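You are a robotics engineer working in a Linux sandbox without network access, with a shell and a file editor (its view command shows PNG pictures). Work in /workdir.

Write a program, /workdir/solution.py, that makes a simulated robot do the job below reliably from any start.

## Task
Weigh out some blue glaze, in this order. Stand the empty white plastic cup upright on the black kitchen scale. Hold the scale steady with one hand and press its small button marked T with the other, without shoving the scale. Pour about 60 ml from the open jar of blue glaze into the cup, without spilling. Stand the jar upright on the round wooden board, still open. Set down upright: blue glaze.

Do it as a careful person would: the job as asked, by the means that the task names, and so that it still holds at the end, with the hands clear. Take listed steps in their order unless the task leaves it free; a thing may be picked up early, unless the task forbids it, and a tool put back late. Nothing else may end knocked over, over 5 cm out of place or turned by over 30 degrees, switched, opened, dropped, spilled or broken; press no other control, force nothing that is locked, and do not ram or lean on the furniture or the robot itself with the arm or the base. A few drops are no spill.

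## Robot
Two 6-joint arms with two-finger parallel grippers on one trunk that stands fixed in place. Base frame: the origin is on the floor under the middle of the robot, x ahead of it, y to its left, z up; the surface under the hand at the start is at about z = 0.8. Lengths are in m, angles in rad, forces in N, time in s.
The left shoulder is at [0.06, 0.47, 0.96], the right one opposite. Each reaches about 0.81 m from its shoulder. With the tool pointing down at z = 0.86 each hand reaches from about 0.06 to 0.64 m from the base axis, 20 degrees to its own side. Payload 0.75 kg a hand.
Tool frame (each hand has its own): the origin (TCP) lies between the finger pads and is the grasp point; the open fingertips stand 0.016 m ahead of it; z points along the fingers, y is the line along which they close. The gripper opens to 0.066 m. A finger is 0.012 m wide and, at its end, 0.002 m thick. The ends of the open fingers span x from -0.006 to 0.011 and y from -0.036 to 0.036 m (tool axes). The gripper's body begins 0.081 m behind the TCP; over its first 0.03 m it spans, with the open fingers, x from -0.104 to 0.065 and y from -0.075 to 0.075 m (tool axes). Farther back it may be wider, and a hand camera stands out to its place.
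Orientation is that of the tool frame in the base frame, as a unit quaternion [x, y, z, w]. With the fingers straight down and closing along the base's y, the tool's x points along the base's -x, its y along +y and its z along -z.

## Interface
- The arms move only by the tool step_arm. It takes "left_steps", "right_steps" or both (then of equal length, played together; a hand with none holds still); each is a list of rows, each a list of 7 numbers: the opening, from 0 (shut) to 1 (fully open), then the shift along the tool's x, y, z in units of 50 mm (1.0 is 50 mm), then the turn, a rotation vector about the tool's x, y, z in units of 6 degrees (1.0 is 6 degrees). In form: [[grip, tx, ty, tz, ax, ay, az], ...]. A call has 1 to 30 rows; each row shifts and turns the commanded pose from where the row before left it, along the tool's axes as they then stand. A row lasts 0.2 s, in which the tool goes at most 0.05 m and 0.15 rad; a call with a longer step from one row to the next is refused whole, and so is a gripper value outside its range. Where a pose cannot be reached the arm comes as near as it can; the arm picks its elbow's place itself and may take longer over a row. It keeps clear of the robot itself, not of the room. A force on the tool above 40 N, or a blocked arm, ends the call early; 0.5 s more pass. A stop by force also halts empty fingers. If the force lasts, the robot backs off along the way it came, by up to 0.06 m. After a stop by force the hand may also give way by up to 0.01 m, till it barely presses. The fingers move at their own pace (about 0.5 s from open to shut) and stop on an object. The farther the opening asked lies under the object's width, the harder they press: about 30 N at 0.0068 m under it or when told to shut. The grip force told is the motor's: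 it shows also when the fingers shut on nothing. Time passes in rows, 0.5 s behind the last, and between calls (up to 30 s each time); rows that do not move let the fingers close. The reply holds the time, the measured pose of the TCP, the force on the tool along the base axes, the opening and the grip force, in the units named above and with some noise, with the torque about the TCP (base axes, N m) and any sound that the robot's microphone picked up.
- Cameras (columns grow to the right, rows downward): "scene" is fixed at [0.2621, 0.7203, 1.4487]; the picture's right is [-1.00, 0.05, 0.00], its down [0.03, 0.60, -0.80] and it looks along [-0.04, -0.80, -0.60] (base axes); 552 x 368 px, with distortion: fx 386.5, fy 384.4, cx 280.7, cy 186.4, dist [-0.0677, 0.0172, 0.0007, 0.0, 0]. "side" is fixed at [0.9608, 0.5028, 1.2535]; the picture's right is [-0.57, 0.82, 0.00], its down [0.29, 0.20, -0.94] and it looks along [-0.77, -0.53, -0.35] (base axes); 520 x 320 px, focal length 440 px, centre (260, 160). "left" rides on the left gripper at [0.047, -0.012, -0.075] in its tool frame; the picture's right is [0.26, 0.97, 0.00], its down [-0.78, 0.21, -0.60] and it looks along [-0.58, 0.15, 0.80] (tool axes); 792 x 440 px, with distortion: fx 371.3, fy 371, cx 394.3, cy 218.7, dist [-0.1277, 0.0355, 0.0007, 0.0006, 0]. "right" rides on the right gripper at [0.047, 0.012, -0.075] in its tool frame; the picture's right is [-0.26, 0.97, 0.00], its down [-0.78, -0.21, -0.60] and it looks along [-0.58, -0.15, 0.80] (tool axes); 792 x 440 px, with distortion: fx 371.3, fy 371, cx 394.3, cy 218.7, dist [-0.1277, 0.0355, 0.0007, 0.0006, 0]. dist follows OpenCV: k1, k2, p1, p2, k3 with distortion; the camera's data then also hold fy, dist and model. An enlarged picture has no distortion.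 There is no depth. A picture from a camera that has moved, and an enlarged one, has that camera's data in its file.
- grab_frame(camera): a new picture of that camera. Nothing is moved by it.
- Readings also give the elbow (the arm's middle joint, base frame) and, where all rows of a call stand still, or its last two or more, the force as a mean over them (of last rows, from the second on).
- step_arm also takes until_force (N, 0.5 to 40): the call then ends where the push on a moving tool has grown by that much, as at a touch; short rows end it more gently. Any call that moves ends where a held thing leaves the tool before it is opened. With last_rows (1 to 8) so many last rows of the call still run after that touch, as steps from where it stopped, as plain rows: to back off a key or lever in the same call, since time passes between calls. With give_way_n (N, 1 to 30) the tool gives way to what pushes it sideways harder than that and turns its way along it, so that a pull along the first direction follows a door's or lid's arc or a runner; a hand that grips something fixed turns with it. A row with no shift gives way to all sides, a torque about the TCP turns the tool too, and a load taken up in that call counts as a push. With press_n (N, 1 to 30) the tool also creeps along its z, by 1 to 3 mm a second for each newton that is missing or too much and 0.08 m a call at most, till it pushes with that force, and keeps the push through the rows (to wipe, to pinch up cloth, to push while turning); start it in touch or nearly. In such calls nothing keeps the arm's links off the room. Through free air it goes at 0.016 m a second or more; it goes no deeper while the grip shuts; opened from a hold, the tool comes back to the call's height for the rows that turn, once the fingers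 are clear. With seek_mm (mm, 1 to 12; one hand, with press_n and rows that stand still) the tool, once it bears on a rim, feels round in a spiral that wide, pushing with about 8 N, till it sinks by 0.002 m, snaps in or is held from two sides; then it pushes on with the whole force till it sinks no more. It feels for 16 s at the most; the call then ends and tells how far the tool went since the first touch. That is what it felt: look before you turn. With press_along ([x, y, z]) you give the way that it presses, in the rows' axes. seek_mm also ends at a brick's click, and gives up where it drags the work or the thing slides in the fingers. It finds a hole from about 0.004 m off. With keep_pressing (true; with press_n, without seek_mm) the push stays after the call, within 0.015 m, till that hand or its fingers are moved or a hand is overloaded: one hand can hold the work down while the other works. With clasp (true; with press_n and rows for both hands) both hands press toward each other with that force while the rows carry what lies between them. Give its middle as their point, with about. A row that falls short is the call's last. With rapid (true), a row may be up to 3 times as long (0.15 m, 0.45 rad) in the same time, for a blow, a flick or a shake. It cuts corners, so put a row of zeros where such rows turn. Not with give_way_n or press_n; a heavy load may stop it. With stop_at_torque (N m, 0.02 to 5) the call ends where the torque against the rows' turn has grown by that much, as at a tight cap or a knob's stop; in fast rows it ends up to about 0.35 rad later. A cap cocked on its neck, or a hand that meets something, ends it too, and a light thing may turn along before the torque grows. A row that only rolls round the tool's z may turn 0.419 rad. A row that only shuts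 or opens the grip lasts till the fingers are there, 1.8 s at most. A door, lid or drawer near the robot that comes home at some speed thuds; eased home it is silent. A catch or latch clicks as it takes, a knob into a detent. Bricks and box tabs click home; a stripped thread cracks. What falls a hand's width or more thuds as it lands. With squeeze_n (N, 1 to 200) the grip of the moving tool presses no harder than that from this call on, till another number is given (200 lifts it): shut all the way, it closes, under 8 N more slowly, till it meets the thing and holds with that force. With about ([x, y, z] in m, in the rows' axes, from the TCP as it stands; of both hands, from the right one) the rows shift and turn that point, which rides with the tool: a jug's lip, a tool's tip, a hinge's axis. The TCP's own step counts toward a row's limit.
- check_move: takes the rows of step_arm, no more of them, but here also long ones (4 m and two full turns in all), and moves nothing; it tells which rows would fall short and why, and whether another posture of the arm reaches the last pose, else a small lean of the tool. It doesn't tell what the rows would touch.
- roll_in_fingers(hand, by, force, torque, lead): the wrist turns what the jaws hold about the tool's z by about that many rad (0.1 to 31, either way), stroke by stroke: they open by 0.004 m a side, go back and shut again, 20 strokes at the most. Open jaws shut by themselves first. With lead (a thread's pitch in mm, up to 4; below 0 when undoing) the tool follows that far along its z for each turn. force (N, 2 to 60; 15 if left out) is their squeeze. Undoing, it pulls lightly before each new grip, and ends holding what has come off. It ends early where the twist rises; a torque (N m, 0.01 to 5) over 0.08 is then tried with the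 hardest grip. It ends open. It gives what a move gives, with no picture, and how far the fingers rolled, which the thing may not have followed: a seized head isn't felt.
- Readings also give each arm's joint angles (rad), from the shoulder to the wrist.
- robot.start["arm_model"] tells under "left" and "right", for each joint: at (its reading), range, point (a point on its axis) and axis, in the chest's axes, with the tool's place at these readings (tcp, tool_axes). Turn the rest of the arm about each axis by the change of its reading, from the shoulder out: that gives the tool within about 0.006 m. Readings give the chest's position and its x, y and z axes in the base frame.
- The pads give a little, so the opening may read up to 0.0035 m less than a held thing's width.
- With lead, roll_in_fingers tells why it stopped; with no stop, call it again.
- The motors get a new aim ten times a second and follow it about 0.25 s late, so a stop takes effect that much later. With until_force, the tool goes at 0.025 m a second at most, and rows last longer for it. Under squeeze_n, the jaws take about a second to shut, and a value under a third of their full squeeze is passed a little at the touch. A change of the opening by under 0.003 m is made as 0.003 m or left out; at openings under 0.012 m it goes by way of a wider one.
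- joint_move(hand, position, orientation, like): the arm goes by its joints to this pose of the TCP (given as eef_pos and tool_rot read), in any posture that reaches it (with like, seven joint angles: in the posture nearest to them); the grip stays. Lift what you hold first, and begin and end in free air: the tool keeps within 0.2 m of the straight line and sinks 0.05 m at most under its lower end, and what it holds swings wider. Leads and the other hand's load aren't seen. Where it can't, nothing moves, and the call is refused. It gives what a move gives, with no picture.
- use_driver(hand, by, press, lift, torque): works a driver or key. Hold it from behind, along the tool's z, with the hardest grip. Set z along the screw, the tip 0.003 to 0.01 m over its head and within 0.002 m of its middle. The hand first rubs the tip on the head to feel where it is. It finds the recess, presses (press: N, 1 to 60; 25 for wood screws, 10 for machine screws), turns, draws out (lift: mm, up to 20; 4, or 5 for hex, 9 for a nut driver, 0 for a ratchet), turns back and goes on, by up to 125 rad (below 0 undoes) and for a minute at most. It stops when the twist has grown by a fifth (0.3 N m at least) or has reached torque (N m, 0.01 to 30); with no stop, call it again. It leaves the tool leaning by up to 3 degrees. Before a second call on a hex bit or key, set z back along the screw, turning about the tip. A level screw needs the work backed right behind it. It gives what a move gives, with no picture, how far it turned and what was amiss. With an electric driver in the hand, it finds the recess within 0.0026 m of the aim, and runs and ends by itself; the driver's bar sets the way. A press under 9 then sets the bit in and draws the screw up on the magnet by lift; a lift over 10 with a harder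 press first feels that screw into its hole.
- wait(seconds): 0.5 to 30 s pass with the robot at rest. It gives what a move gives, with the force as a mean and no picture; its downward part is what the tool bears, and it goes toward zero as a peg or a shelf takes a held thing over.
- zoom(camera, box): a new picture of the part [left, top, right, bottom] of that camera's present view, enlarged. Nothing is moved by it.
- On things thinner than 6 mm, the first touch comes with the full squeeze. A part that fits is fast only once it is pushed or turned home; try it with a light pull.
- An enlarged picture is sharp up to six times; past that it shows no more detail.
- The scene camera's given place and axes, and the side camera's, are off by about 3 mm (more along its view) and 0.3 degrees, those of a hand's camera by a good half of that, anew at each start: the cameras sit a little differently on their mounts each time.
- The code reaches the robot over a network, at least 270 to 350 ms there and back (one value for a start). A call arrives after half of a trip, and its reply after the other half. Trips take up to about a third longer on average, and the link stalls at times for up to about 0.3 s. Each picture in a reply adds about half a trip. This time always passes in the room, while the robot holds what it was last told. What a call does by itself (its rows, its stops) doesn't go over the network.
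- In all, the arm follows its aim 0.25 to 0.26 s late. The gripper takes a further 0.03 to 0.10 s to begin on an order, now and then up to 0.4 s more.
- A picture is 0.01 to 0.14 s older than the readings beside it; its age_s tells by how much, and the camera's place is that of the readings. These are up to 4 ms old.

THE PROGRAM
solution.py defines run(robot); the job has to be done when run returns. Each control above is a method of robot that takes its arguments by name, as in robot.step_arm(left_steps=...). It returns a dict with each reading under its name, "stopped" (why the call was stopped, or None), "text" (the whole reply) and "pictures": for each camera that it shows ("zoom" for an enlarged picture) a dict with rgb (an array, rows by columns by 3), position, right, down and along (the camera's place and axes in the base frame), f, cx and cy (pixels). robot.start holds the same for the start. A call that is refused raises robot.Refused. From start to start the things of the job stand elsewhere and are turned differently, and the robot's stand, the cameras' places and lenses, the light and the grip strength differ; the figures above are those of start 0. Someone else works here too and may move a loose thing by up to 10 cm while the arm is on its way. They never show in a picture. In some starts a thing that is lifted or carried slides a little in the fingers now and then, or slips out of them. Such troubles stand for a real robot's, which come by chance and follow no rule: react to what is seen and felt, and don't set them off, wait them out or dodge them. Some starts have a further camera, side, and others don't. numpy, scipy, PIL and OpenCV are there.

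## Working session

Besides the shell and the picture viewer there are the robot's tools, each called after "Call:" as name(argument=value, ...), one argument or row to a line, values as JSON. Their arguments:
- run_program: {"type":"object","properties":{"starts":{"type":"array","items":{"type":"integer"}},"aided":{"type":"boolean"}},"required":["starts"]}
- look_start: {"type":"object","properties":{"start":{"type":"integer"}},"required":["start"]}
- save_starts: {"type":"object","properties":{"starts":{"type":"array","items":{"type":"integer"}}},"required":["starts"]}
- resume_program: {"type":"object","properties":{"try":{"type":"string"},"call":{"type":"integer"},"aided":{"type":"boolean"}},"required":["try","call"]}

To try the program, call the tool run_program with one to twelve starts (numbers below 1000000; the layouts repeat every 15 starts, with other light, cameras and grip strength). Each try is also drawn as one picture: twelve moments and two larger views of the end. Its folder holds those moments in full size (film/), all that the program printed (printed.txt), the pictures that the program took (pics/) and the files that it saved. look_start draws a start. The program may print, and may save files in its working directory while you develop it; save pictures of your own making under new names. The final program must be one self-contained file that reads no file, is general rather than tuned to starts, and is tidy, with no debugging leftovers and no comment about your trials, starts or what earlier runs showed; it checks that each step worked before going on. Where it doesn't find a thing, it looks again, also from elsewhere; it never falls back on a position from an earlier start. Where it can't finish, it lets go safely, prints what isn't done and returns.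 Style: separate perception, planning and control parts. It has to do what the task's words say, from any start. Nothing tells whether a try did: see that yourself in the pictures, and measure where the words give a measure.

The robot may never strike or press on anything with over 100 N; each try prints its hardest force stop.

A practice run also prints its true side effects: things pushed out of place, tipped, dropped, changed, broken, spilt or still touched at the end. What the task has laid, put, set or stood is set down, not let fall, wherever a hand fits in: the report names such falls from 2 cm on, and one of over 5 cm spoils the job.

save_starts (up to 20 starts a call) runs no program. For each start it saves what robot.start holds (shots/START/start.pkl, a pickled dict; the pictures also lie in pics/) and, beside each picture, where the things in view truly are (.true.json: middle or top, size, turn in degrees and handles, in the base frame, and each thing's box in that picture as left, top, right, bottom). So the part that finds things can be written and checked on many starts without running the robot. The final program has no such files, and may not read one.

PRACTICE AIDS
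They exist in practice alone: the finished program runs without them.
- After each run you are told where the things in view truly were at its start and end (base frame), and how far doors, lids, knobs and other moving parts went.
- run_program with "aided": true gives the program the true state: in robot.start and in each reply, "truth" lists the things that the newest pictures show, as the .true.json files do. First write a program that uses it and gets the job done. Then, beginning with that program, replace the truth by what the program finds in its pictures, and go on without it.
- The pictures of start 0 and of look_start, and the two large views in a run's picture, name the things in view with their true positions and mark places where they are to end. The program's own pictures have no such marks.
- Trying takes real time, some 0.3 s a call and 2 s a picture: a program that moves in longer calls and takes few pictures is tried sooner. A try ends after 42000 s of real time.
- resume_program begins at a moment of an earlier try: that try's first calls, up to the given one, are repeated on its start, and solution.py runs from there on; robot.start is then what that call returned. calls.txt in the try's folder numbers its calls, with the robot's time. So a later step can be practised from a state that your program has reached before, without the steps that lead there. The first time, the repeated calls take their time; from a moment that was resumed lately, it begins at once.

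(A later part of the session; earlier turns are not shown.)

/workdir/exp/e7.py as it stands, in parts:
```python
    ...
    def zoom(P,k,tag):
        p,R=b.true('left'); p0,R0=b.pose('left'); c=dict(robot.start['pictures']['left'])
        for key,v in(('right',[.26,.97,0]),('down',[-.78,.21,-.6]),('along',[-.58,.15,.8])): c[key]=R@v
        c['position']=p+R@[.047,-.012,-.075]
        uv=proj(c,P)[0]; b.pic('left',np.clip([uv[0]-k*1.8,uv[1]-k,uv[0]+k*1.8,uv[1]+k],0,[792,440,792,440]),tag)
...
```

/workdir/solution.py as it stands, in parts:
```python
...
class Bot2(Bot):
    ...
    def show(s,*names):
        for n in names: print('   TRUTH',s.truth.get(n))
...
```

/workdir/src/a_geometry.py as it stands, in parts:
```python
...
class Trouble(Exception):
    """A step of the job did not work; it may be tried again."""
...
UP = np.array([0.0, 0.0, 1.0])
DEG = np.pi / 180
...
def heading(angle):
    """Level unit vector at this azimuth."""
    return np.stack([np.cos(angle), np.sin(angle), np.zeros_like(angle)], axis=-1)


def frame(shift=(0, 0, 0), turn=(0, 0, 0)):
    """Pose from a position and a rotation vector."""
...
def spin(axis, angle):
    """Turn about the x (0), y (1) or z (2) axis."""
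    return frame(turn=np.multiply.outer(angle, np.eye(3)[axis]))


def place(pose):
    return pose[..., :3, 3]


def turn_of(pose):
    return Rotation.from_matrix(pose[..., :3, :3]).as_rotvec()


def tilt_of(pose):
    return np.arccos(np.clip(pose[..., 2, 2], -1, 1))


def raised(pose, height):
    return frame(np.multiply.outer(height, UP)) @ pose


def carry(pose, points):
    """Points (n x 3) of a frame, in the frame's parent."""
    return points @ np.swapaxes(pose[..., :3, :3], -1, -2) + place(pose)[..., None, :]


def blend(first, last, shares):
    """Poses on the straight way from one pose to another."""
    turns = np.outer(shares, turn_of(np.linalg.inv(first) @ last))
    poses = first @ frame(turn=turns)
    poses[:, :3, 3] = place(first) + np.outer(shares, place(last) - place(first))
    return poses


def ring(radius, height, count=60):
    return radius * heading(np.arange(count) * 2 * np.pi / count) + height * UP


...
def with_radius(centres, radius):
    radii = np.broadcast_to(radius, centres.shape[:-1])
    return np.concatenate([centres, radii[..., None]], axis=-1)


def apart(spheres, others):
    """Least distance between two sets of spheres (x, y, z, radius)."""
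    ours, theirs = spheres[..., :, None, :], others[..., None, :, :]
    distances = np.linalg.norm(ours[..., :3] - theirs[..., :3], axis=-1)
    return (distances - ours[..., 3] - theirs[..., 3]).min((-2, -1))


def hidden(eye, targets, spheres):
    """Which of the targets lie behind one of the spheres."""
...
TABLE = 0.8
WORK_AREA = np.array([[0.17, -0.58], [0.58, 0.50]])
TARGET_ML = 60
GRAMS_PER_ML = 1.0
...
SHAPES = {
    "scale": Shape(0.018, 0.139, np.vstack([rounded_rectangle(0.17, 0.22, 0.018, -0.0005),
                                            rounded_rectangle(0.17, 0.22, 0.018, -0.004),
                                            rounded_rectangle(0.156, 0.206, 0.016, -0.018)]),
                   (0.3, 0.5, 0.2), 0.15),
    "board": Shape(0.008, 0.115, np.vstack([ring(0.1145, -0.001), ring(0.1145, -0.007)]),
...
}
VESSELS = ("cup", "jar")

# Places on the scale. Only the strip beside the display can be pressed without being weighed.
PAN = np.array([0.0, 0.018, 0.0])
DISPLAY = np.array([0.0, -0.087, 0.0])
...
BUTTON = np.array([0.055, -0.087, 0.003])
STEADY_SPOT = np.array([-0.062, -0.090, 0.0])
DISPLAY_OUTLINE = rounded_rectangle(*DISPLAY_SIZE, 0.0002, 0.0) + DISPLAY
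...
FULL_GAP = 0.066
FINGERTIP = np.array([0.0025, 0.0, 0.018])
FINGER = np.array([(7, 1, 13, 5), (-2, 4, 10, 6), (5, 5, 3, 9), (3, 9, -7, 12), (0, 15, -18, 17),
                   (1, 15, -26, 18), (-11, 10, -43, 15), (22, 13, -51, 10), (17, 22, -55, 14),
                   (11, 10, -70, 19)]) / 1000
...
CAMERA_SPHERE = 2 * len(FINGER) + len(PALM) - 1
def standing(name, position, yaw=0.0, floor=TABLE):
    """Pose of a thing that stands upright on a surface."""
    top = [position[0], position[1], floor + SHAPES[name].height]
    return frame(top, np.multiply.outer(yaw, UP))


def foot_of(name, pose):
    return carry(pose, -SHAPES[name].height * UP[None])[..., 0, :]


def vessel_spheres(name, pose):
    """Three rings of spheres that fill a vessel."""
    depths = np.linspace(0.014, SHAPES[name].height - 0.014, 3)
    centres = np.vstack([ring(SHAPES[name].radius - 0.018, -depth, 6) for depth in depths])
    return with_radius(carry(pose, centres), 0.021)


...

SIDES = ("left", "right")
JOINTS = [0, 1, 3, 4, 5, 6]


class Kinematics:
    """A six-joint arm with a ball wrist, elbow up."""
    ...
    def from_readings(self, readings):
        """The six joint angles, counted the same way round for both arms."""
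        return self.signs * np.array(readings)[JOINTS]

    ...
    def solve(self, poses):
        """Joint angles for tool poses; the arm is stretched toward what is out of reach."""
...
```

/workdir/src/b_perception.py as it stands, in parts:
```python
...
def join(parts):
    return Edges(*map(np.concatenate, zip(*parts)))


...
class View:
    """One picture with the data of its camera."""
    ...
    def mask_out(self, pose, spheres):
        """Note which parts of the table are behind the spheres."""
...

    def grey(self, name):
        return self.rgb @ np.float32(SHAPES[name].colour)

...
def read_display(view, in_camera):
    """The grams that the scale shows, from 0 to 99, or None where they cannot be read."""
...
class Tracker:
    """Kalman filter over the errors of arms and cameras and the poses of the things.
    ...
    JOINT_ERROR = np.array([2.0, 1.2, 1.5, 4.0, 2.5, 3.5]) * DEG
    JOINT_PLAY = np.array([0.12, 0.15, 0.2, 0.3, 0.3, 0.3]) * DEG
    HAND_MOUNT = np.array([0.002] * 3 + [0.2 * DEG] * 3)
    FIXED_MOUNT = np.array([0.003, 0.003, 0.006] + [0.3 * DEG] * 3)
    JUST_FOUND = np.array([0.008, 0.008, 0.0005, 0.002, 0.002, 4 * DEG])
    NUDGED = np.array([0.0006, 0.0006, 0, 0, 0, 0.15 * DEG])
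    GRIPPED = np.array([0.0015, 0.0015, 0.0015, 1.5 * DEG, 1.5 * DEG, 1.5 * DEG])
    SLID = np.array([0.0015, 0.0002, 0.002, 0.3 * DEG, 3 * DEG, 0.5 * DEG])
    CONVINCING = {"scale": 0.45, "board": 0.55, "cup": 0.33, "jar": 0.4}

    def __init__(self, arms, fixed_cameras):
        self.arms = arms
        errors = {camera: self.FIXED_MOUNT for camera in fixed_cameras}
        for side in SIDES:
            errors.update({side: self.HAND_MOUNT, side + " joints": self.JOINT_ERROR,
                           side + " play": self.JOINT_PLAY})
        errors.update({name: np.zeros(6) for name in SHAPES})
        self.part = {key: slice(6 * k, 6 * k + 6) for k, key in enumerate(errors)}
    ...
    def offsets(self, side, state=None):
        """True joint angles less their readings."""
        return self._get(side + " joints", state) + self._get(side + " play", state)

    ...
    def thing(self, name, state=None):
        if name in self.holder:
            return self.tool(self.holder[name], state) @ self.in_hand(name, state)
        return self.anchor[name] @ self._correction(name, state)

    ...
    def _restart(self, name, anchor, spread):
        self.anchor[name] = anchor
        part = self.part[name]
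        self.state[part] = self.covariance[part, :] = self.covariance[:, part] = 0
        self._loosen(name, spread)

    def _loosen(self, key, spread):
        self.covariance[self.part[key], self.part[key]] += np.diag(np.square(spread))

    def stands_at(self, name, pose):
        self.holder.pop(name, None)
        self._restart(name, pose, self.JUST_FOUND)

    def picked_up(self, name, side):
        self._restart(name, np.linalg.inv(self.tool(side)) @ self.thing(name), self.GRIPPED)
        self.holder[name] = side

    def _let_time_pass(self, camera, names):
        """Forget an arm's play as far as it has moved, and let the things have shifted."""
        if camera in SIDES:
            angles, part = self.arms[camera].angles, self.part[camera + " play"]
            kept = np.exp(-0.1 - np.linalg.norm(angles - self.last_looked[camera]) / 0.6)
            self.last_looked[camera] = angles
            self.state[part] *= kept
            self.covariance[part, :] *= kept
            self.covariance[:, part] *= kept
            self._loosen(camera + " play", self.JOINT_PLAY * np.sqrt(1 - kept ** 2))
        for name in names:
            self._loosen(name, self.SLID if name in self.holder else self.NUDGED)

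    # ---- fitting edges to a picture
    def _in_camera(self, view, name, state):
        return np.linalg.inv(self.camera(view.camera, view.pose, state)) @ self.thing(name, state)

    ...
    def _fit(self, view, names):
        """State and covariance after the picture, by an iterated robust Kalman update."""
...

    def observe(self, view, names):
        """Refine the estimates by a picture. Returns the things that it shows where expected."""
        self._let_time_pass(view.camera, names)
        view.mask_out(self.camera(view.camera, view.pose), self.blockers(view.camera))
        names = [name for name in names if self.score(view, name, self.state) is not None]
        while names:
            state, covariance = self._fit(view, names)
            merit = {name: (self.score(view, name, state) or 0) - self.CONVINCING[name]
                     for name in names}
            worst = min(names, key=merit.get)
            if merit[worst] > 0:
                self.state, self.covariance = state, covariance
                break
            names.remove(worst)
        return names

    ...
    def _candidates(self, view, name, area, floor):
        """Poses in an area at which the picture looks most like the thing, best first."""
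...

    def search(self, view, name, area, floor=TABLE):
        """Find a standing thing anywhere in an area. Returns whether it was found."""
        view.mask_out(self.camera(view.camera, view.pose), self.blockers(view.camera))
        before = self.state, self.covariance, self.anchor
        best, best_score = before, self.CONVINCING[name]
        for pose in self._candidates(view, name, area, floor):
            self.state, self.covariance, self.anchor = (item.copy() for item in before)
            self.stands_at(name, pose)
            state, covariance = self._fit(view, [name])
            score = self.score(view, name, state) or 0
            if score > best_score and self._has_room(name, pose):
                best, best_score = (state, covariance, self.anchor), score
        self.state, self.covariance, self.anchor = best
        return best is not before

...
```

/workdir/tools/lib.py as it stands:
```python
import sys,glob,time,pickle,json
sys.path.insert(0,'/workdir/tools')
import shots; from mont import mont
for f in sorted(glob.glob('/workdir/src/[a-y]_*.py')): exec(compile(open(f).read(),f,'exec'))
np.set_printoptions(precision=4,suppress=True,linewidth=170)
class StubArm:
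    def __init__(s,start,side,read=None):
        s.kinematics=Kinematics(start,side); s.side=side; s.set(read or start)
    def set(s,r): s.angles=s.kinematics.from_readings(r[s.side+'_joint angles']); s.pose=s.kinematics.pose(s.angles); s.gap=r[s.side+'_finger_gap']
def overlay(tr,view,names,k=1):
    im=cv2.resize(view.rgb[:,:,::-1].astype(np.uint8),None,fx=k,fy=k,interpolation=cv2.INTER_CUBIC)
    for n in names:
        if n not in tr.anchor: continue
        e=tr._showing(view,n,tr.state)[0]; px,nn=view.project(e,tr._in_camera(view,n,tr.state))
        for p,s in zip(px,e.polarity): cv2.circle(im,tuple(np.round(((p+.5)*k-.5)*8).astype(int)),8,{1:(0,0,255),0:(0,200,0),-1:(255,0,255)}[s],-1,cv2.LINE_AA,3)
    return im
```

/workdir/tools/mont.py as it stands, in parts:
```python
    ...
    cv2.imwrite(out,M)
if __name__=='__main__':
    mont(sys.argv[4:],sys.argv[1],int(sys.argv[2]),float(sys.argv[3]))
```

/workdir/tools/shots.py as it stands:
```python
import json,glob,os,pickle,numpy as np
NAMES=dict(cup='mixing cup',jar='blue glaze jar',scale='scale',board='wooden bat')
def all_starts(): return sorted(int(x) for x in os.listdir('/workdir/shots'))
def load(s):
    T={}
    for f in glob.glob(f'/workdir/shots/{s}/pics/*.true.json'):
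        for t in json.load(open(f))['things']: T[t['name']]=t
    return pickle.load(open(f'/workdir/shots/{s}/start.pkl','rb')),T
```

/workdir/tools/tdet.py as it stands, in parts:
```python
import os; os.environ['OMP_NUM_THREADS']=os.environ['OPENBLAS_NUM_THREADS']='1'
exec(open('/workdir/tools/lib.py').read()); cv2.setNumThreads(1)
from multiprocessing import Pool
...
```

View /workdir/view/a.png

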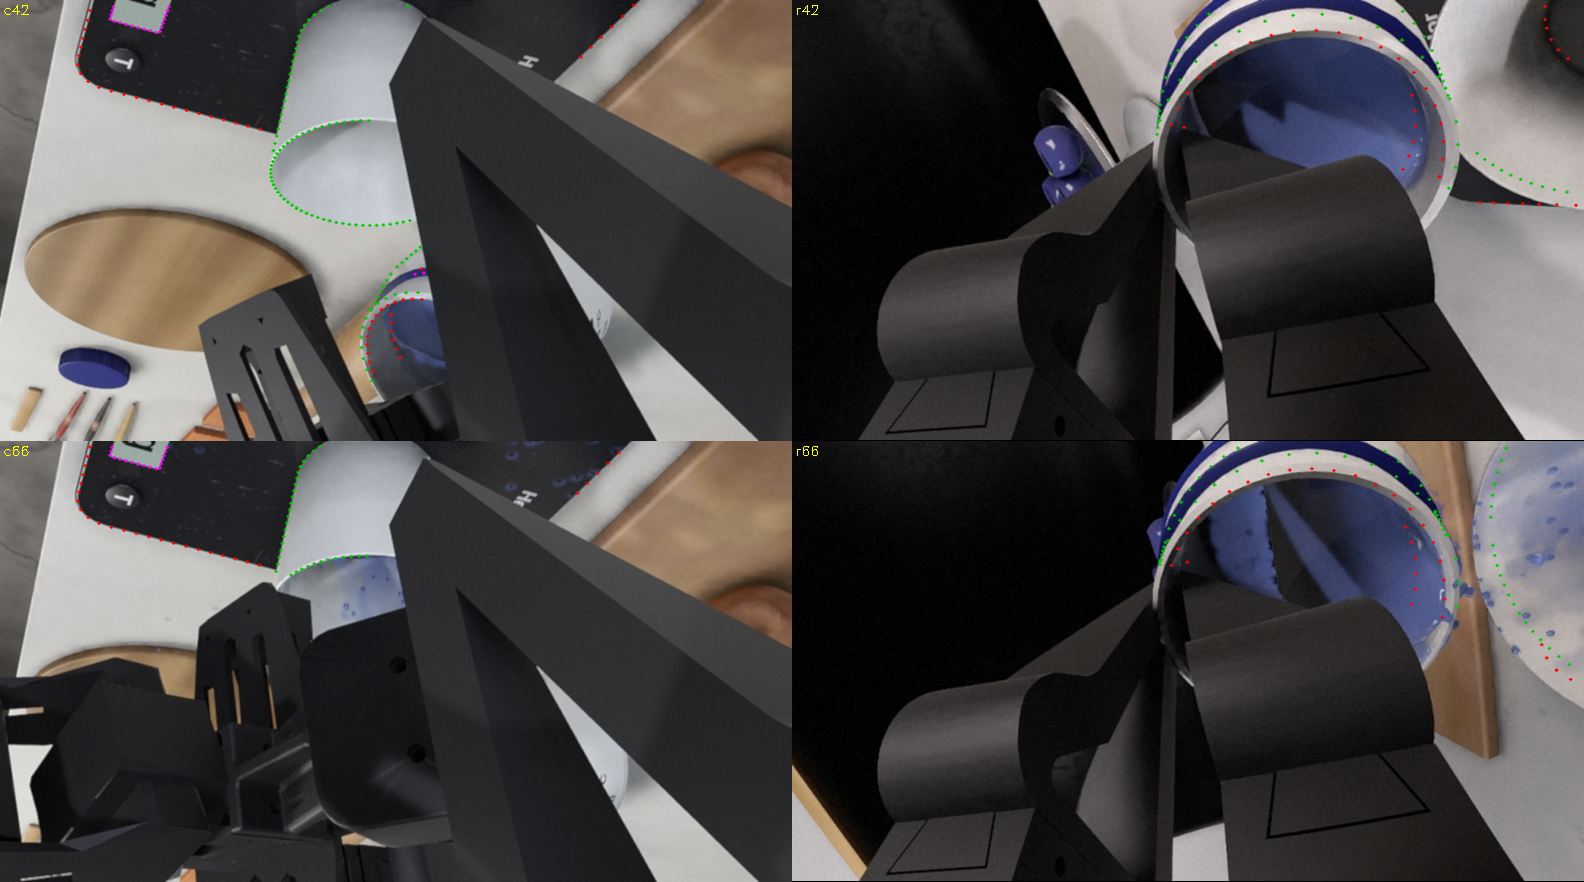

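```bash
cd /workdir && python3 - <<'E'
p='src/a_geometry.py'; s=open(p).read()
s=s.replace('''def foot_of(name, pose):''','''def lies_over(name, pose, point, margin=0.0):
    """Whether a point is over the top of the scale or the board, this far from the edge."""
    x, y, _ = carry(np.linalg.inv(pose), point[None])[0]
    outline = cv2.convexHull(np.float32(SHAPES[name].hull[:, :2]))
    return cv2.pointPolygonTest(outline, (float(x), float(y)), True) > margin


def foot_of(name, pose):''')
s=s.replace('''VESSELS = ("cup", "jar")
''','''VESSELS = ("cup", "jar")
SUPPORTS = ("scale", "board")
''')
s=s.replace('''def ring(radius''','''def grid(*ranges):
    """All combinations of the values, one flat array for each range."""
    return [values.ravel() for values in np.meshgrid(*ranges, indexing="ij")]


def all_round(count):
    return np.arange(count) * 2 * np.pi / count


def ring(radius''')
s=s.replace("heading(np.arange(count) * 2 * np.pi / count) + height","heading(all_round(count)) + height")
s=s.replace('''SIDES = ("left", "right")
''','''SIDES = ("left", "right")
OTHER = {"left": "right", "right": "left"}
''')
open(p,'w').write(s)

p='src/b_perception.py'; s=open(p).read()
a=s.index("    def search(self, view, name, area")
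s=s[:a]+'''    def _floors(self, name, area):
        """The heights at which a thing may stand in an area, each with its part of the area."""
        floors = [(TABLE, area)]
        for support in SUPPORTS if name in VESSELS else ():
            if support in self.anchor:
                top = place(self.thing(support))
                low, high = np.maximum(area[0], top[:2] - 0.11), np.minimum(area[1], top[:2] + 0.11)
                floors.append((TABLE + SHAPES[support].height, np.array([low, high])))
        return floors

    def support_at(self, point, margin=0.0):
        """The scale or the board if the point is over it, else None."""
        return next((name for name in SUPPORTS if name in self.anchor
                     and lies_over(name, self.thing(name), point, margin)), None)

    def floor_at(self, point):
        support = self.support_at(point)
        return TABLE + (SHAPES[support].height if support else 0)

    def _is_possible(self, view, name):
        """A vessel stands on what is under it, is not the other vessel, and only the jar is blue."""
        if name not in VESSELS:
            return True
        foot = foot_of(name, self.thing(name))
        others = [foot_of(other, self.thing(other))
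                  for other in VESSELS if other != name and other in self.anchor]
        outline = view.pixels(carry(self._in_camera(view, name, None), SHAPES[name].hull))
        return (abs(foot[2] - self.floor_at(foot)) < 0.004
                and all(np.linalg.norm(foot - other) > 0.06 for other in others)
                and (view.blue_share(outline) > 0.012) == (name == "jar"))

    def memory(self):
        return self.state.copy(), self.covariance.copy(), dict(self.anchor)

    def recall(self, memory):
        self.state, self.covariance, self.anchor = (item.copy() for item in memory)

    def guesses(self, view, name, area):
        """Where in an area a picture seems to show a standing thing, as memories, best first."""
        view.mask_out(self.camera(view.camera, view.pose), self.blockers(view.camera))
        before, found = self.memory(), []
        for floor, part in self._floors(name, area):
            for pose in self._candidates(view, name, part, floor):
                self.stands_at(name, pose)
                self.state, self.covariance = self._fit(view, [name])
                score = self.score(view, name, self.state) or 0
                if score > 0.5 * self.CONVINCING[name] and self._is_possible(view, name):
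                    found.append((score, self.memory()))
                self.recall(before)
        return [memory for _, memory in sorted(found, key=lambda entry: -entry[0])]


class Eyes:
    """Takes the pictures and keeps the tracker up to date with them."""

    def __init__(self, robot, arms):
        self.robot, self.arms = robot, arms
        self.lenses = {camera: View(camera, picture)
                       for camera, picture in robot.start["pictures"].items()}
        self.fixed = [camera for camera in self.lenses if camera not in SIDES]
        self.mounts = {side: np.linalg.inv(arms[side].pose) @ self.lenses[side].pose
                       for side in SIDES}
        self.tracker = Tracker(arms, self.fixed)

    def _pose(self, camera):
        if camera in SIDES:
            return self.tracker.camera(camera, self.arms[camera].pose @ self.mounts[camera])
        return self.tracker.camera(camera, self.lenses[camera].pose)

    def share_in_view(self, camera, pose, points, blockers):
        """How many of the points a camera at this pose would see."""
        lens = self.lenses[camera]
        inside = lens.inside(lens.pixels(carry(np.linalg.inv(pose), points)), border=12)
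        return (inside & ~hidden(place(pose), points, blockers)).mean(-1)

    def _in_view(self, camera, name, points):
        """The share of these points of a thing that a camera sees as it stands."""
        pose, points = self._pose(camera), carry(self.tracker.thing(name), points)
        unhidden = self.tracker.unhidden(name, place(pose), points)
        if not unhidden.any():
            return 0
        blockers = self.tracker.blockers(camera)
        return unhidden.mean() * self.share_in_view(camera, pose, points[unhidden], blockers)

    def _whole(self, camera):
        return View(camera, self.robot.grab_frame(camera=camera)["pictures"][camera])

    def _enlarged(self, camera, name, points):
        """A picture of the part of a camera's view that holds these points of a thing."""
        lens = self.lenses[camera]
        in_camera = np.linalg.inv(self._pose(camera)) @ self.tracker.thing(name)
        pixels = lens.pixels(carry(in_camera, points)).clip(0, lens.size)
        half = lens.size * np.clip(((np.ptp(pixels, axis=0) * 0.6 + 8) / lens.size).max(), 0.085, 0.5)
        middle = np.clip((pixels.min(0) + pixels.max(0)) / 2, half, lens.size - half)
        box = [int(round(edge)) for edge in (*(middle - half), *(middle + half))]
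        return View(camera, self.robot.zoom(camera=camera, box=box)["pictures"]["zoom"])

    def look(self, camera):
        """Refine all that a camera has in view. Returns the things that are where expected."""
        return self.tracker.observe(self._whole(camera), list(self.tracker.anchor))

    def confirms(self, camera, name):
        """Whether a camera shows a thing where it is expected."""
        hull = SHAPES[name].hull
        if self._in_view(camera, name, hull) < 0.15:
            return False
        if camera in SIDES:
            return name in self.look(camera)
        return name in self.tracker.observe(self._enlarged(camera, name, hull), [name])

    def search(self, camera, name, area):
        """Look for a thing all over an area, and check a find in an enlarged picture."""
        before = self.tracker.memory()
        for guess in self.tracker.guesses(self._whole(camera), name, area)[:3]:
            self.tracker.recall(guess)
            view = self._enlarged(camera, name, SHAPES[name].hull)
            if self.tracker.observe(view, [name], self.tracker.SURE):
                return True
        self.tracker.recall(before)
        return False

    def grams(self, camera):
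        """What the scale shows, or None if this camera cannot read it."""
        if self._in_view(camera, "scale", DISPLAY_OUTLINE) < 0.9:
            return None
        view = self._enlarged(camera, "scale", DISPLAY + ring(0.04, 0))
        if not self.tracker.observe(view, ["scale"]):
            return None
        in_camera = np.linalg.inv(self.tracker.camera(camera, view.pose)) @ self.tracker.thing("scale")
        return read_display(view, in_camera)
'''
s=s.replace('''    CONVINCING = {"scale": 0.45, "board": 0.55, "cup": 0.33, "jar": 0.4}
''','''    CONVINCING = {"scale": 0.42, "board": 0.42, "cup": 0.36, "jar": 0.36}
    SURE = {"scale": 0.5, "board": 0.5, "cup": 0.45, "jar": 0.45}
''')
s=s.replace('''    def observe(self, view, names):
''','''    def observe(self, view, names, needed=CONVINCING):
''')
s=s.replace('''            merit = {name: (self.score(view, name, state) or 0) - self.CONVINCING[name]
                     for name in names}
''','''            merit = {name: (self.score(view, name, state) or 0) - needed[name] for name in names}
''')
s=s.replace('''    def grey(self, name):''','''    def blue_share(self, outline):
        """How much of what lies within these pixels is blue."""
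        within = np.zeros(self.rgb.shape[:2], np.uint8)
        cv2.fillConvexPoly(within, cv2.convexHull(outline.astype(np.int32)), 1)
        red, _, blue = self.rgb[within > 0].T
        return np.sum(blue + 15 > 1.28 * (red + 15)) / max(len(red), 1)

    def grey(self, name):''')
s=s.replace('''    def picked_up(self, name, side):
        self._restart(name, np.linalg.inv(self.tool(side)) @ self.thing(name), self.GRIPPED)
        self.holder[name] = side
''','''    def picked_up(self, name, side, pose):
        self._restart(name, np.linalg.inv(self.tool(side)) @ pose, self.GRIPPED)
        self.holder[name] = side

    def let_go(self, name):
        """The thing is taken to stand upright under where it was held."""
        foot = foot_of(name, self.thing(name))
        self.stands_at(name, standing(name, foot, floor=self.floor_at(foot)))

    def may_have_slid(self, name, times=1):
        self._loosen(name, times * self.SLID)

    def held_by(self, side):
        return next((name for name, holder in self.holder.items() if holder == side), None)
''')
s=s.replace('''            self._loosen(name, self.SLID if name in self.holder else self.NUDGED)
''','''            if name not in self.holder:
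                self._loosen(name, self.NUDGED)
''')
open(p,'w').write(s)
E
cat > src/c_planning.py <<'E'


# ======================================================================================
# Planning
# ======================================================================================

UPSIDE_DOWN = spin(0, np.pi)
HOVER = 0.07
PINCH_GAP = 0.03


def pinch(name, flipped, lean):
    """The tool's pose in a vessel's frame when it pinches the wall at -x, across from the lip."""
    inward = {"cup": -6 * DEG, "jar": 12 * DEG}[name]
    return (frame([-SHAPES[name].rim, 0, -0.002]) @ spin(1, inward) @ spin(0, lean)
            @ spin(2, np.pi / 2 + np.pi * flipped) @ UPSIDE_DOWN @ frame([-0.004, 0, 0]))


def pouring(cup, azimuth, tilt):
    """The jar's pose when it leans this way with its lip as low over the cup as is safe."""
    jar, spare = SHAPES["jar"], 0.012
    bulge, to_rim = jar.radius - jar.rim, SHAPES["cup"].radius - 0.003
    wall_clear = (bulge + spare + to_rim * np.cos(tilt)) / np.maximum(np.sin(tilt), 0.1)
    foot_clear = jar.height * np.cos(tilt) + bulge * np.sin(tilt) + spare + 0.003
    height = np.maximum(np.minimum(wall_clear, foot_clear), 0.032)
    lip = place(cup) + np.multiply.outer(height, UP) - 0.003 * heading(azimuth)
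    return frame(lip) @ spin(2, azimuth) @ spin(1, tilt) @ frame([-jar.rim, 0, 0])


def barrier(distance, tight):
    """A cost that is 1 where a distance is tight, and grows steeply below that."""
    return (tight / np.maximum(distance, tight / 30)) ** 2


def cheapest(costs, what, limit=6):
    if not costs.min() < limit:
        raise Trouble(f"found no safe way to {what}")
    return np.unravel_index(costs.argmin(), costs.shape)


class Planner:
    """Chooses poses and ways that keep within the joints' range and clear of everything."""

    POUR_TILTS = np.array([0, 25, 45, 60, 78]) * DEG
    AZIMUTHS = all_round(24)

    def __init__(self, arms, eyes):
        self.arms, self.eyes, self.tracker = arms, eyes, eyes.tracker

    # ---- costs

    def _vessels(self, ignore=()):
        """The spheres of the known vessels."""
        return np.vstack([np.zeros((1, 4))] + [
            vessel_spheres(name, self.tracker.thing(name))
            for name in VESSELS if name in self.tracker.anchor and name not in ignore])

    def _obstacles(self, side, ignore=()):
        trunk = with_radius(np.outer(np.linspace(TABLE, 1.4, 9), UP), 0.06)
        others = self.tracker.spheres(OTHER[side]) + [0, 0, 0, 0.012]
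        return np.vstack([trunk, others, self._vessels([*ignore, self.tracker.held_by(side)])])

    def _strain(self, side, angles, gap, obstacles, load=None):
        """How awkward postures are; a load is given as spheres in the tool frame."""
        kinematics = self.arms[side].kinematics
        low, high = kinematics.limits.T
        room = np.minimum(np.minimum(angles - low, high - angles).min(-1), angles[..., 4] - 0.05)
        spheres = kinematics.spheres(angles, gap)
        body = spheres[..., 2 * len(FINGER):, :]
        if load is not None:
            carried = with_radius(carry(kinematics.pose(angles), load[:, :3]), load[:, 3])
            spheres = np.concatenate([spheres, carried], axis=-2)
        skyline = TABLE + np.interp(body[..., 0] + body[..., 3], [0.44, 0.54, 0.6], [0.04, 0.1, 0.2])
        intrusion = (skyline - body[..., 2] + body[..., 3]).max(-1).clip(0)
        return (barrier(room, 0.1) + barrier(apart(spheres, obstacles), 0.007)
                + barrier((body[..., 2] - body[..., 3]).min(-1) - TABLE - 0.02, 0.01) + 12 * intrusion)

    def _rate(self, side, poses, gap, obstacles):
        """Joint angles and cost of each row of poses that a hand is to go through."""
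        angles = self.arms[side].kinematics.solve(poses)
        jumps = np.abs(np.diff(angles, axis=-2)).max((-2, -1), initial=0)
        costs = self._strain(side, angles, gap, obstacles).max(-1) + barrier(2 - jumps, 0.4)
        return angles[..., 0, :], costs

    @staticmethod
    def _travel(angles, others):
        return 0.08 * np.abs(angles - others).max(-1)

    # ---- ways

    def line(self, side, goal):
        """Joint angles along the straight way to a pose."""
        kinematics = self.arms[side].kinematics
        way = kinematics.solve(blend(self.tracker.tool(side), goal, np.linspace(0, 1, 12)))
        if np.abs(np.diff(way, axis=0)).max() > 0.4:
            raise Trouble(f"the {side} arm cannot go straight on")
        return way

    def _empty_ways(self, side, stops):
        kinematics = self.arms[side].kinematics
        start, lifted, over, goal = stops
        rise, sink = (kinematics.solve(blend(a, b, np.linspace(0, 1, 8)))
                      for a, b in ((start, lifted), (over, goal)))
        rest = kinematics.solve(self.resting(side))
        for middle in ((rise[-1] + sink[0]) / 2, rest, np.r_[rest[:3], sink[0, 3:]]):
            yield np.vstack([rise, np.linspace(rise[-1], middle, 14), np.linspace(middle, sink[0], 14), sink])

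    def _loaded_ways(self, side, name, stops):
        """Ways on which a held vessel stays upright, turning either way round."""
        in_hand = self.tracker.in_hand(name)
        start, lifted, over, goal = (stop @ in_hand for stop in stops)
        shares = np.linspace(0, 1, 28)
        for extra in (0, 2 * np.pi, -2 * np.pi):
            poses = np.vstack([blend(start, lifted, np.linspace(0, 1, 8)),
                               blend(lifted, over, shares) @ spin(2, extra * shares),
                               blend(over, goal, np.linspace(0, 1, 8))])
            yield self.arms[side].kinematics.solve(poses @ np.linalg.inv(in_hand))

    def route(self, side, goal):
        """Joint angles along a free way to a pose, no higher than need be."""
        start, name = self.tracker.tool(side), self.tracker.held_by(side)
        ways = []
        for level in TABLE + np.array([0.125, 0.16, 0.2, 0.25, 0.32]):
            lifted, over = (raised(pose, max(0, level - pose[2, 3])) for pose in (start, goal))
            stops = start, lifted, over, goal
            ways += self._loaded_ways(side, name, stops) if name else self._empty_ways(side, stops)
        ways = np.array(ways)
        load = vessel_spheres(name, self.tracker.in_hand(name)) if name else None
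        strain = self._strain(side, ways, self.arms[side].gap, self._obstacles(side), load)
        steps = np.abs(np.diff(ways, axis=1)).max(-1)
        heights = place(self.arms[side].kinematics.pose(ways))[..., 2]
        sag = (heights[:, [7, -8]].min(-1) - heights[:, 7:-7].min(-1) - 0.01).clip(0)
        costs = ((strain - strain[:, [0, -1]].max(-1, keepdims=True)).max(-1) + 0.1 * steps.sum(-1)
                 + 20 * sag + 20 * (steps.max(-1) > 0.5))
        return ways[cheapest(costs, f"move the {side} arm")]

    def resting(self, side):
        outward = 1 if side == "left" else -1
        return frame([0.24, 0.36 * outward, TABLE + 0.28]) @ spin(2, np.pi - 0.6 * outward) @ UPSIDE_DOWN

    # ---- looking

    def viewpoint(self, side, targets, seen_from=(), ignore=(), coming=np.zeros((0, 4))):
        """A pose from which a hand's camera sees the targets, unlike the postures given.

        It keeps clear of the spheres that are coming, and looks past them.
        """
        azimuth, zenith, distance, roll, nod = grid(
            all_round(10), np.array([8, 25, 40, 52]) * DEG, [0.3, 0.38], all_round(8), [0, 14 * DEG])
        cameras = (frame(targets.mean(0)) @ spin(2, azimuth) @ spin(1, zenith) @ raised(UPSIDE_DOWN, distance)
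                   @ spin(2, roll) @ spin(0, -nod))
        poses = cameras @ np.linalg.inv(self.eyes.mounts[side])
        kinematics = self.arms[side].kinematics
        angles = kinematics.solve(poses)
        keep = (poses[:, 2, 3] > TABLE + 0.16) & (self._strain(side, angles, FULL_GAP, np.zeros((1, 4))) < 2)
        if not keep.any():
            raise Trouble(f"the {side} arm has no place to look from")
        cameras, poses, angles = cameras[keep], poses[keep], angles[keep]
        own = np.delete(kinematics.spheres(angles, FULL_GAP), CAMERA_SPHERE, axis=1)
        others = np.vstack([self._obstacles(side, ignore), coming])
        blockers = np.concatenate([own, np.broadcast_to(others, (len(own),) + others.shape)], axis=1)
        seen = self.eyes.share_in_view(side, cameras, targets, blockers + [0, 0, 0, 0.004])
        costs = (self._strain(side, angles, FULL_GAP, others + [0, 0, 0, 0.015]) + 4 * (1 - seen)
                 + 0.6 * zenith[keep] ** 2 + self._travel(angles, self.tracker.angles(side)))
        for posture in seen_from:
            costs += 1.5 * np.exp(-np.sum(((angles - posture) * [2, 2, 2, 2, 2, 0.7]) ** 2, axis=1) / 2)
        return poses[cheapest(costs, f"look with the {side} hand")]

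    # ---- handling the vessels

    def _hovering(self, poses):
        return np.stack([raised(poses, HOVER), poses], axis=-3)

    def spots_on(self, name, support):
        """Poses of a vessel on the scale or the board, in that one's frame, and their costs."""
        middle = PAN if support == "scale" else np.zeros(3)
        shifts = np.vstack([np.zeros(3), ring(0.03, 0, 8)])
        shift, yaw = grid(np.arange(len(shifts)), self.AZIMUTHS)
        return raised(frame(middle + shifts[shift]) @ spin(2, yaw), SHAPES[name].height), 0.4 * (shift > 0)

    def _rate_spots(self, side, name, support, grip):
        spots, costs = self.spots_on(name, support)
        vessels = self.tracker.thing(support) @ spots
        angles, strain = self._rate(side, self._hovering(vessels @ grip), PINCH_GAP, self._obstacles(side, [name]))
        crowding = barrier(apart(vessel_spheres(name, vessels), self._vessels([name])), 0.007)
        return angles, costs + strain + crowding

    def _rate_pours(self, side, grip):
        jars = pouring(self.tracker.thing("cup"), *np.meshgrid(self.AZIMUTHS, self.POUR_TILTS, indexing="ij"))
        return self._rate(side, jars @ grip, 0.003, self._obstacles(side, ["jar"]))

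    def grasp(self, name, support):
        """The hand, the turn of the vessel's frame, and the grip that suit all that is to follow."""
        sides = [side for side in SIDES if not self.tracker.held_by(side)]
        grips = list(itertools.product(sides, (0, 1), np.array([0, 18, -18, 34, -34]) * DEG))
        costs = []
        for side, flipped, lean in grips:
            grip = pinch(name, flipped, lean)
            poses = self.tracker.thing(name) @ spin(2, self.AZIMUTHS) @ grip
            angles, cost = self._rate(side, self._hovering(poses), PINCH_GAP, self._obstacles(side, [name]))
            cost += 3 * lean ** 2 + 0.5 * self._travel(angles, self.tracker.angles(side))
            if cost.min() < 6:
                stations = [self._rate_spots(side, name, support, grip)]
                stations += [self._rate_pours(side, grip)] if name == "jar" else []
                for later, later_cost in stations:
                    cost += (later_cost + self._travel(angles[:, None], later)).min(-1)
            costs.append(cost)
        which, azimuth = cheapest(np.array(costs), f"take the {name}", limit=9)
        side, flipped, lean = grips[which]
        return side, spin(2, self.AZIMUTHS[azimuth]), pinch(name, flipped, lean)

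    def spot(self, name, support):
        """Where in the support's frame the held vessel is best stood."""
        side = self.tracker.holder[name]
        angles, costs = self._rate_spots(side, name, support, np.linalg.inv(self.tracker.in_hand(name)))
        best = cheapest(costs + self._travel(angles, self.tracker.angles(side)), f"set down the {name}")
        return self.spots_on(name, support)[0][best]

    def pour(self):
        """The way in which the held jar is best tipped, and the spheres that it and the arm sweep."""
        side = self.tracker.holder["jar"]
        kinematics, grip = self.arms[side].kinematics, np.linalg.inv(self.tracker.in_hand("jar"))
        angles, costs = self._rate_pours(side, grip)
        azimuth = self.AZIMUTHS[cheapest(costs + self._travel(angles, self.tracker.angles(side)), "pour")]
        jars = pouring(self.tracker.thing("cup"), azimuth, self.POUR_TILTS)
        swept = [kinematics.spheres(kinematics.solve(jars @ grip), 0.003), vessel_spheres("jar", jars)]
        return azimuth, np.concatenate(swept, axis=1).reshape(-1, 4)

    # ---- taring

    def _fingertip_options(self, side, spot, easy_lean):
        """The best poses, in the scale's frame, for shut fingers on a spot; costs; spheres."""
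        leans = np.vstack([np.zeros(3)] + [ring(lean * DEG, 0, 10) for lean in (13, 26, 39)])
        lean, yaw = grid(np.arange(len(leans)), all_round(12))
        local = frame(spot, leans[lean]) @ spin(2, yaw) @ UPSIDE_DOWN @ frame(-FINGERTIP)
        poses = self._hovering(self.tracker.thing("scale") @ local)
        angles, costs = self._rate(side, poses, 0, self._vessels())
        costs += (0.4 * (leans[lean] ** 2).sum(-1) / easy_lean ** 2
                  + 0.5 * self._travel(angles, self.tracker.angles(side)))
        best = np.argsort(costs)[:120]
        kinematics = self.arms[side].kinematics
        spheres = kinematics.spheres(kinematics.solve(poses[best]), 0)[..., 2 * len(FINGER) - 1:-5, :]
        return local[best], costs[best], spheres.reshape(len(best), -1, 4)

    def tare(self):
        """The hand that steadies the scale, and in the scale's frame its pose and the other's."""
        options, costs = [], []
        for side in SIDES:
            holds, hold_costs, holders = self._fingertip_options(side, STEADY_SPOT, 35 * DEG)
            presses, press_costs, pressers = self._fingertip_options(OTHER[side], BUTTON, 22 * DEG)
            gaps = np.array([apart(holder, pressers) for holder in holders])
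            options.append((holds, presses))
            costs.append(hold_costs[:, None] + press_costs + barrier(gaps, 0.018))
        which, hold, press = cheapest(np.array(costs), "reach the scale with both hands", limit=9)
        return SIDES[which], options[which][0][hold], options[which][1][press]
E
cat > src/d_control.py <<'E'


# ======================================================================================
# Control
# ======================================================================================


class Arm:
    """An arm's last readings, and what it was last told."""

    def __init__(self, start, side):
        self.side, self.kinematics = side, Kinematics(start, side)
        self.read(start)
        self.command, self.opening = self.angles, min(self.gap / FULL_GAP, 1.0)

    def read(self, reply):
        self.angles = self.kinematics.from_readings(reply[self.side + "_joint angles"])
        self.pose = self.kinematics.pose(self.angles)
        self.gap = reply[self.side + "_finger_gap"]
        self.lift = reply[self.side + "_wrist_force"][2]


class Controller:
    """Moves the arms along true joint angles, allowing for their errors and their friction."""

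    LAG = np.array([0.12, 0.75, 0.4, 0.25, 0.2, 0.2]) * DEG
    ROW_SHIFT, ROW_TURN, MOST_ROWS = 0.028, 0.10, 30
    FEELING_STEP = 0.0025

    def __init__(self, robot, arms, tracker):
        self.robot, self.arms, self.tracker = robot, arms, tracker
        self.clicked = False

    def _take(self, reply):
        for arm in self.arms.values():
            arm.read(reply)
        self.clicked = "click" in reply["text"]

    def _send(self, side, rows, **options):
        reply = self.robot.step_arm(**{side + "_steps": np.round(rows, 5).tolist()}, **options)
        self._take(reply)
        if reply["stopped"]:
            self.arms[side].command = self.arms[side].angles
            raise Trouble(f"the {side} arm was stopped: {reply['stopped']}")

    def _play(self, side, wanted):
        """One call through these joint readings; each joint's aim leads it by its lag."""
        arm = self.arms[side]
        lead = arm.command - arm.angles
        low, high = np.minimum(-self.LAG, lead), np.maximum(self.LAG, lead)
        commands = [arm.command]
        for angles, change in zip(wanted, np.diff(wanted, axis=0, prepend=arm.angles[None])):
            lead = np.clip(lead + 6 * change, low, high)
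            commands.append(angles + lead)
        poses = arm.kinematics.pose(np.array(commands))
        steps = np.linalg.inv(poses[:-1]) @ poses[1:]
        rows = np.c_[np.full(len(steps), arm.opening), place(steps) / 0.05, turn_of(steps) / (6 * DEG)]
        self._send(side, rows)
        arm.command = commands[-1]

    def follow(self, side, way, pace=1.0):
        """Go along a way of true joint angles, in legs that start and end gently."""
        way = way - self.tracker.offsets(side)
        poses = self.arms[side].kinematics.pose(way)
        steps = np.linalg.inv(poses[:-1]) @ poses[1:]
        lengths = np.maximum(np.linalg.norm(place(steps), axis=1) / self.ROW_SHIFT,
                             np.linalg.norm(turn_of(steps), axis=1) / self.ROW_TURN)
        marks = np.r_[0, np.cumsum(lengths / pace + 1e-6)]
        legs = int(np.ceil(marks[-1] * 1.3 / self.MOST_ROWS))
        count = int(np.ceil(marks[-1] * 1.3 / legs))
        shares = np.arange(1, count + 1) / count
        shares += 0.6 * shares * (1 - shares) * (2 * shares - 1)
        for leg in range(legs):
            at = (leg + shares) * marks[-1] / legs
            self._play(side, np.transpose([np.interp(at, marks, joint) for joint in way.T]))

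    def reach(self, side, goal, pace=0.4, tolerance=0.0015):
        """Go straight to a pose, and correct what is left over."""
        kinematics = self.arms[side].kinematics
        for _ in range(3):
            way = kinematics.solve(blend(self.tracker.tool(side), goal, np.linspace(0, 1, 12)))
            if np.abs(np.diff(way, axis=0)).max() > 0.4:
                raise Trouble(f"the {side} arm cannot go straight on")
            self.follow(side, way, pace)
            if np.linalg.norm(place(self.tracker.tool(side) - goal)) < tolerance:
                break

    def rise(self, side, height, pace=0.4):
        self.reach(side, raised(self.tracker.tool(side), height), pace, np.inf)

    def touch(self, side, pose, force, beyond):
        """Lower the hand in small steps till it bears on what is expected at this pose.

        Returns False if it gets too far beyond that without the force growing or a click.
        """
        arm = self.arms[side]
        self.reach(side, raised(pose, 0.012), pace=0.25)
        self.rise(side, -0.005, pace=0.15)
        free = arm.lift
        for _ in range(24):
            self.rise(side, -self.FEELING_STEP)
            if arm.lift - free > force or self.clicked:
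                return True
            if self.tracker.tool(side)[2, 3] < pose[2, 3] - beyond:
                break
        return False

    def grip(self, side, gap, **options):
        arm = self.arms[side]
        if options or arm.opening != gap / FULL_GAP:
            arm.opening = gap / FULL_GAP
            self._send(side, [[arm.opening, 0, 0, 0, 0, 0, 0]], **options)

    def wait(self, seconds):
        self._take(self.robot.wait(seconds=seconds))
E
python3 - <<'E'
p='/workdir/src/c_planning.py'; s=open(p).read()
a=s.index("    def line(self"); b=s.index("    def _empty_ways")
s=s[:a]+s[b:]; open(p,'w').write(s)
E
cat > src/e_job.py <<'E'


# ======================================================================================
# The job
# ======================================================================================


class Job:
    """The steps of the task. Each can be started again from wherever it went wrong."""

    SQUEEZE = {"cup": 12, "jar": 200}
    GRAMS_PER_RADIAN = 5 / DEG

    def __init__(self, robot):
        self.arms = {side: Arm(robot.start, side) for side in SIDES}
        self.eyes = Eyes(robot, self.arms)
        self.tracker = self.eyes.tracker
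        self.planner = Planner(self.arms, self.eyes)
        self.control = Controller(robot, self.arms, self.tracker)
        self.taken_from = {}
        self.poured = 0

    # ---- moving and looking

    def free_hands(self, point):
        """The empty hands, the nearest to a point first."""
        return sorted((side for side in SIDES if not self.tracker.held_by(side)),
                      key=lambda side: np.linalg.norm(self.arms[side].kinematics.shoulder - point))

    def move(self, side, pose):
        pace = 0.5 if self.tracker.held_by(side) else 1.0
        self.control.follow(side, self.planner.route(side, pose), pace)

    def rest(self, *sides):
        for side in sides:
            pose = self.planner.resting(side)
            if not self.tracker.held_by(side) and np.linalg.norm(self.tracker.tool(side) - pose) > 0.1:
                self.move(side, pose)

    def face(self, side, targets, seen_from, **options):
        """Bring a hand's camera to a new place from which it sees the targets."""
        self.move(side, self.planner.viewpoint(side, targets, seen_from, **options))
        self.control.grip(side, FULL_GAP)
        seen_from.append(self.tracker.angles(side))

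    def find(self, name):
        """Search for a thing, first near where it last was, and from several places."""
        areas = [WORK_AREA]
        if name in self.tracker.anchor:
            last = place(self.tracker.thing(name))[:2]
            areas.insert(0, np.array([last - 0.13, last + 0.13]))
        for area in areas:
            width = area[1, 1] - area[0, 1]
            for y in np.linspace(*area[:, 1], 2 * int(np.ceil(width / 0.4)) + 1)[1::2]:
                middle, seen_from = np.array([area[:, 0].mean(), y, TABLE + 0.04]), []
                side = self.free_hands(middle)[0]
                self.rest(OTHER[side])
                for _ in range(2):
                    self.face(side, middle + ring(0.1, 0, 16), seen_from, ignore=[name])
                    if self.eyes.search(side, name, area):
                        return
            if any(self.eyes.search(camera, name, area) for camera in self.eyes.fixed):
                return
        raise Trouble(f"the {name} is nowhere to be seen")

    def is_in_place(self, name, side=None):
        """Whether any camera, a hand's first, shows a thing where it is expected."""
        cameras = [side, *self.eyes.fixed, OTHER[side]] if side else [*self.eyes.fixed, *SIDES]
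        return name in self.tracker.anchor and any(self.eyes.confirms(camera, name) for camera in cameras)

    def locate(self, *names):
        for name in names:
            if not self.is_in_place(name):
                self.find(name)

    def check(self, name, side):
        if not self.is_in_place(name, side):
            raise Trouble(f"the {name} is no longer where it was")

    def weigh(self, side, coming=np.zeros((0, 4))):
        """Read the scale with an empty hand's camera or a fixed one, moving the hand if need be."""
        seen_from = [self.tracker.angles(side)]
        for _ in range(4):
            for camera in [side, *self.eyes.fixed]:
                grams = self.eyes.grams(camera)
                if grams is not None:
                    return grams
            self.face(side, carry(self.tracker.thing("scale"), DISPLAY_OUTLINE), seen_from, coming=coming)
        raise Trouble("the scale's display cannot be read")

    # ---- handling the vessels

    def stands_on(self, name, support):
        if name in self.tracker.holder:
            return False
        return self.tracker.support_at(place(self.tracker.thing(name)), SHAPES[name].radius) == support

    def check_hold(self, name):
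        """Make sure that a vessel is still in the fingers, and see how it lies in them."""
        side = self.tracker.holder[name]
        if self.arms[side].gap < 0.001:
            raise Trouble(f"the {name} is not in the fingers")
        self.tracker.may_have_slid(name)
        if not self.is_in_place(name, side):
            self.tracker.may_have_slid(name, 4)
            self.is_in_place(name, side)

    def pick_up(self, name, support):
        self.rest(*SIDES)
        self.locate(name)
        side, turn, grip = self.planner.grasp(name, support)
        self.control.grip(side, PINCH_GAP)
        self.move(side, raised(self.tracker.thing(name) @ turn @ grip, HOVER))
        for height in (0.036, 0):
            if name not in self.eyes.look(side):
                self.back_off()
                self.find(name)
                raise Trouble(f"the {name} was not where it had been")
            self.control.reach(side, raised(self.tracker.thing(name) @ turn @ grip, height), pace=0.3)
        self.eyes.look(side)
        self.taken_from[name] = self.tracker.thing(name) @ turn
        self.control.grip(side, 0, squeeze_n=5)
        self.control.grip(side, 0, squeeze_n=self.SQUEEZE[name])
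        self.tracker.picked_up(name, side, self.taken_from[name])
        self.control.rise(side, 0.03, pace=0.25)
        self.check_hold(name)

    def set_down(self, name, pose):
        """Lower the held vessel till it stands at this pose, let go and draw the fingers out."""
        side = self.tracker.holder[name]
        tool = pose @ np.linalg.inv(self.tracker.in_hand(name))
        if not self.control.touch(side, tool, force=4, beyond=0.012):
            raise Trouble(f"the {name} met nothing to stand on")
        for gap in (0.01, 0.023):
            self.control.grip(side, gap)
        self.tracker.let_go(name)
        self.control.rise(side, HOVER, pace=0.3)

    def put_back(self, name):
        """Stand a held vessel where it was taken from."""
        side, pose = self.tracker.holder[name], self.taken_from[name]
        self.move(side, raised(pose, 0.03) @ np.linalg.inv(self.tracker.in_hand(name)))
        self.set_down(name, pose)

    def stand(self, name, support):
        """Stand a vessel on the scale or the board, unless it is there."""
        self.locate(support)
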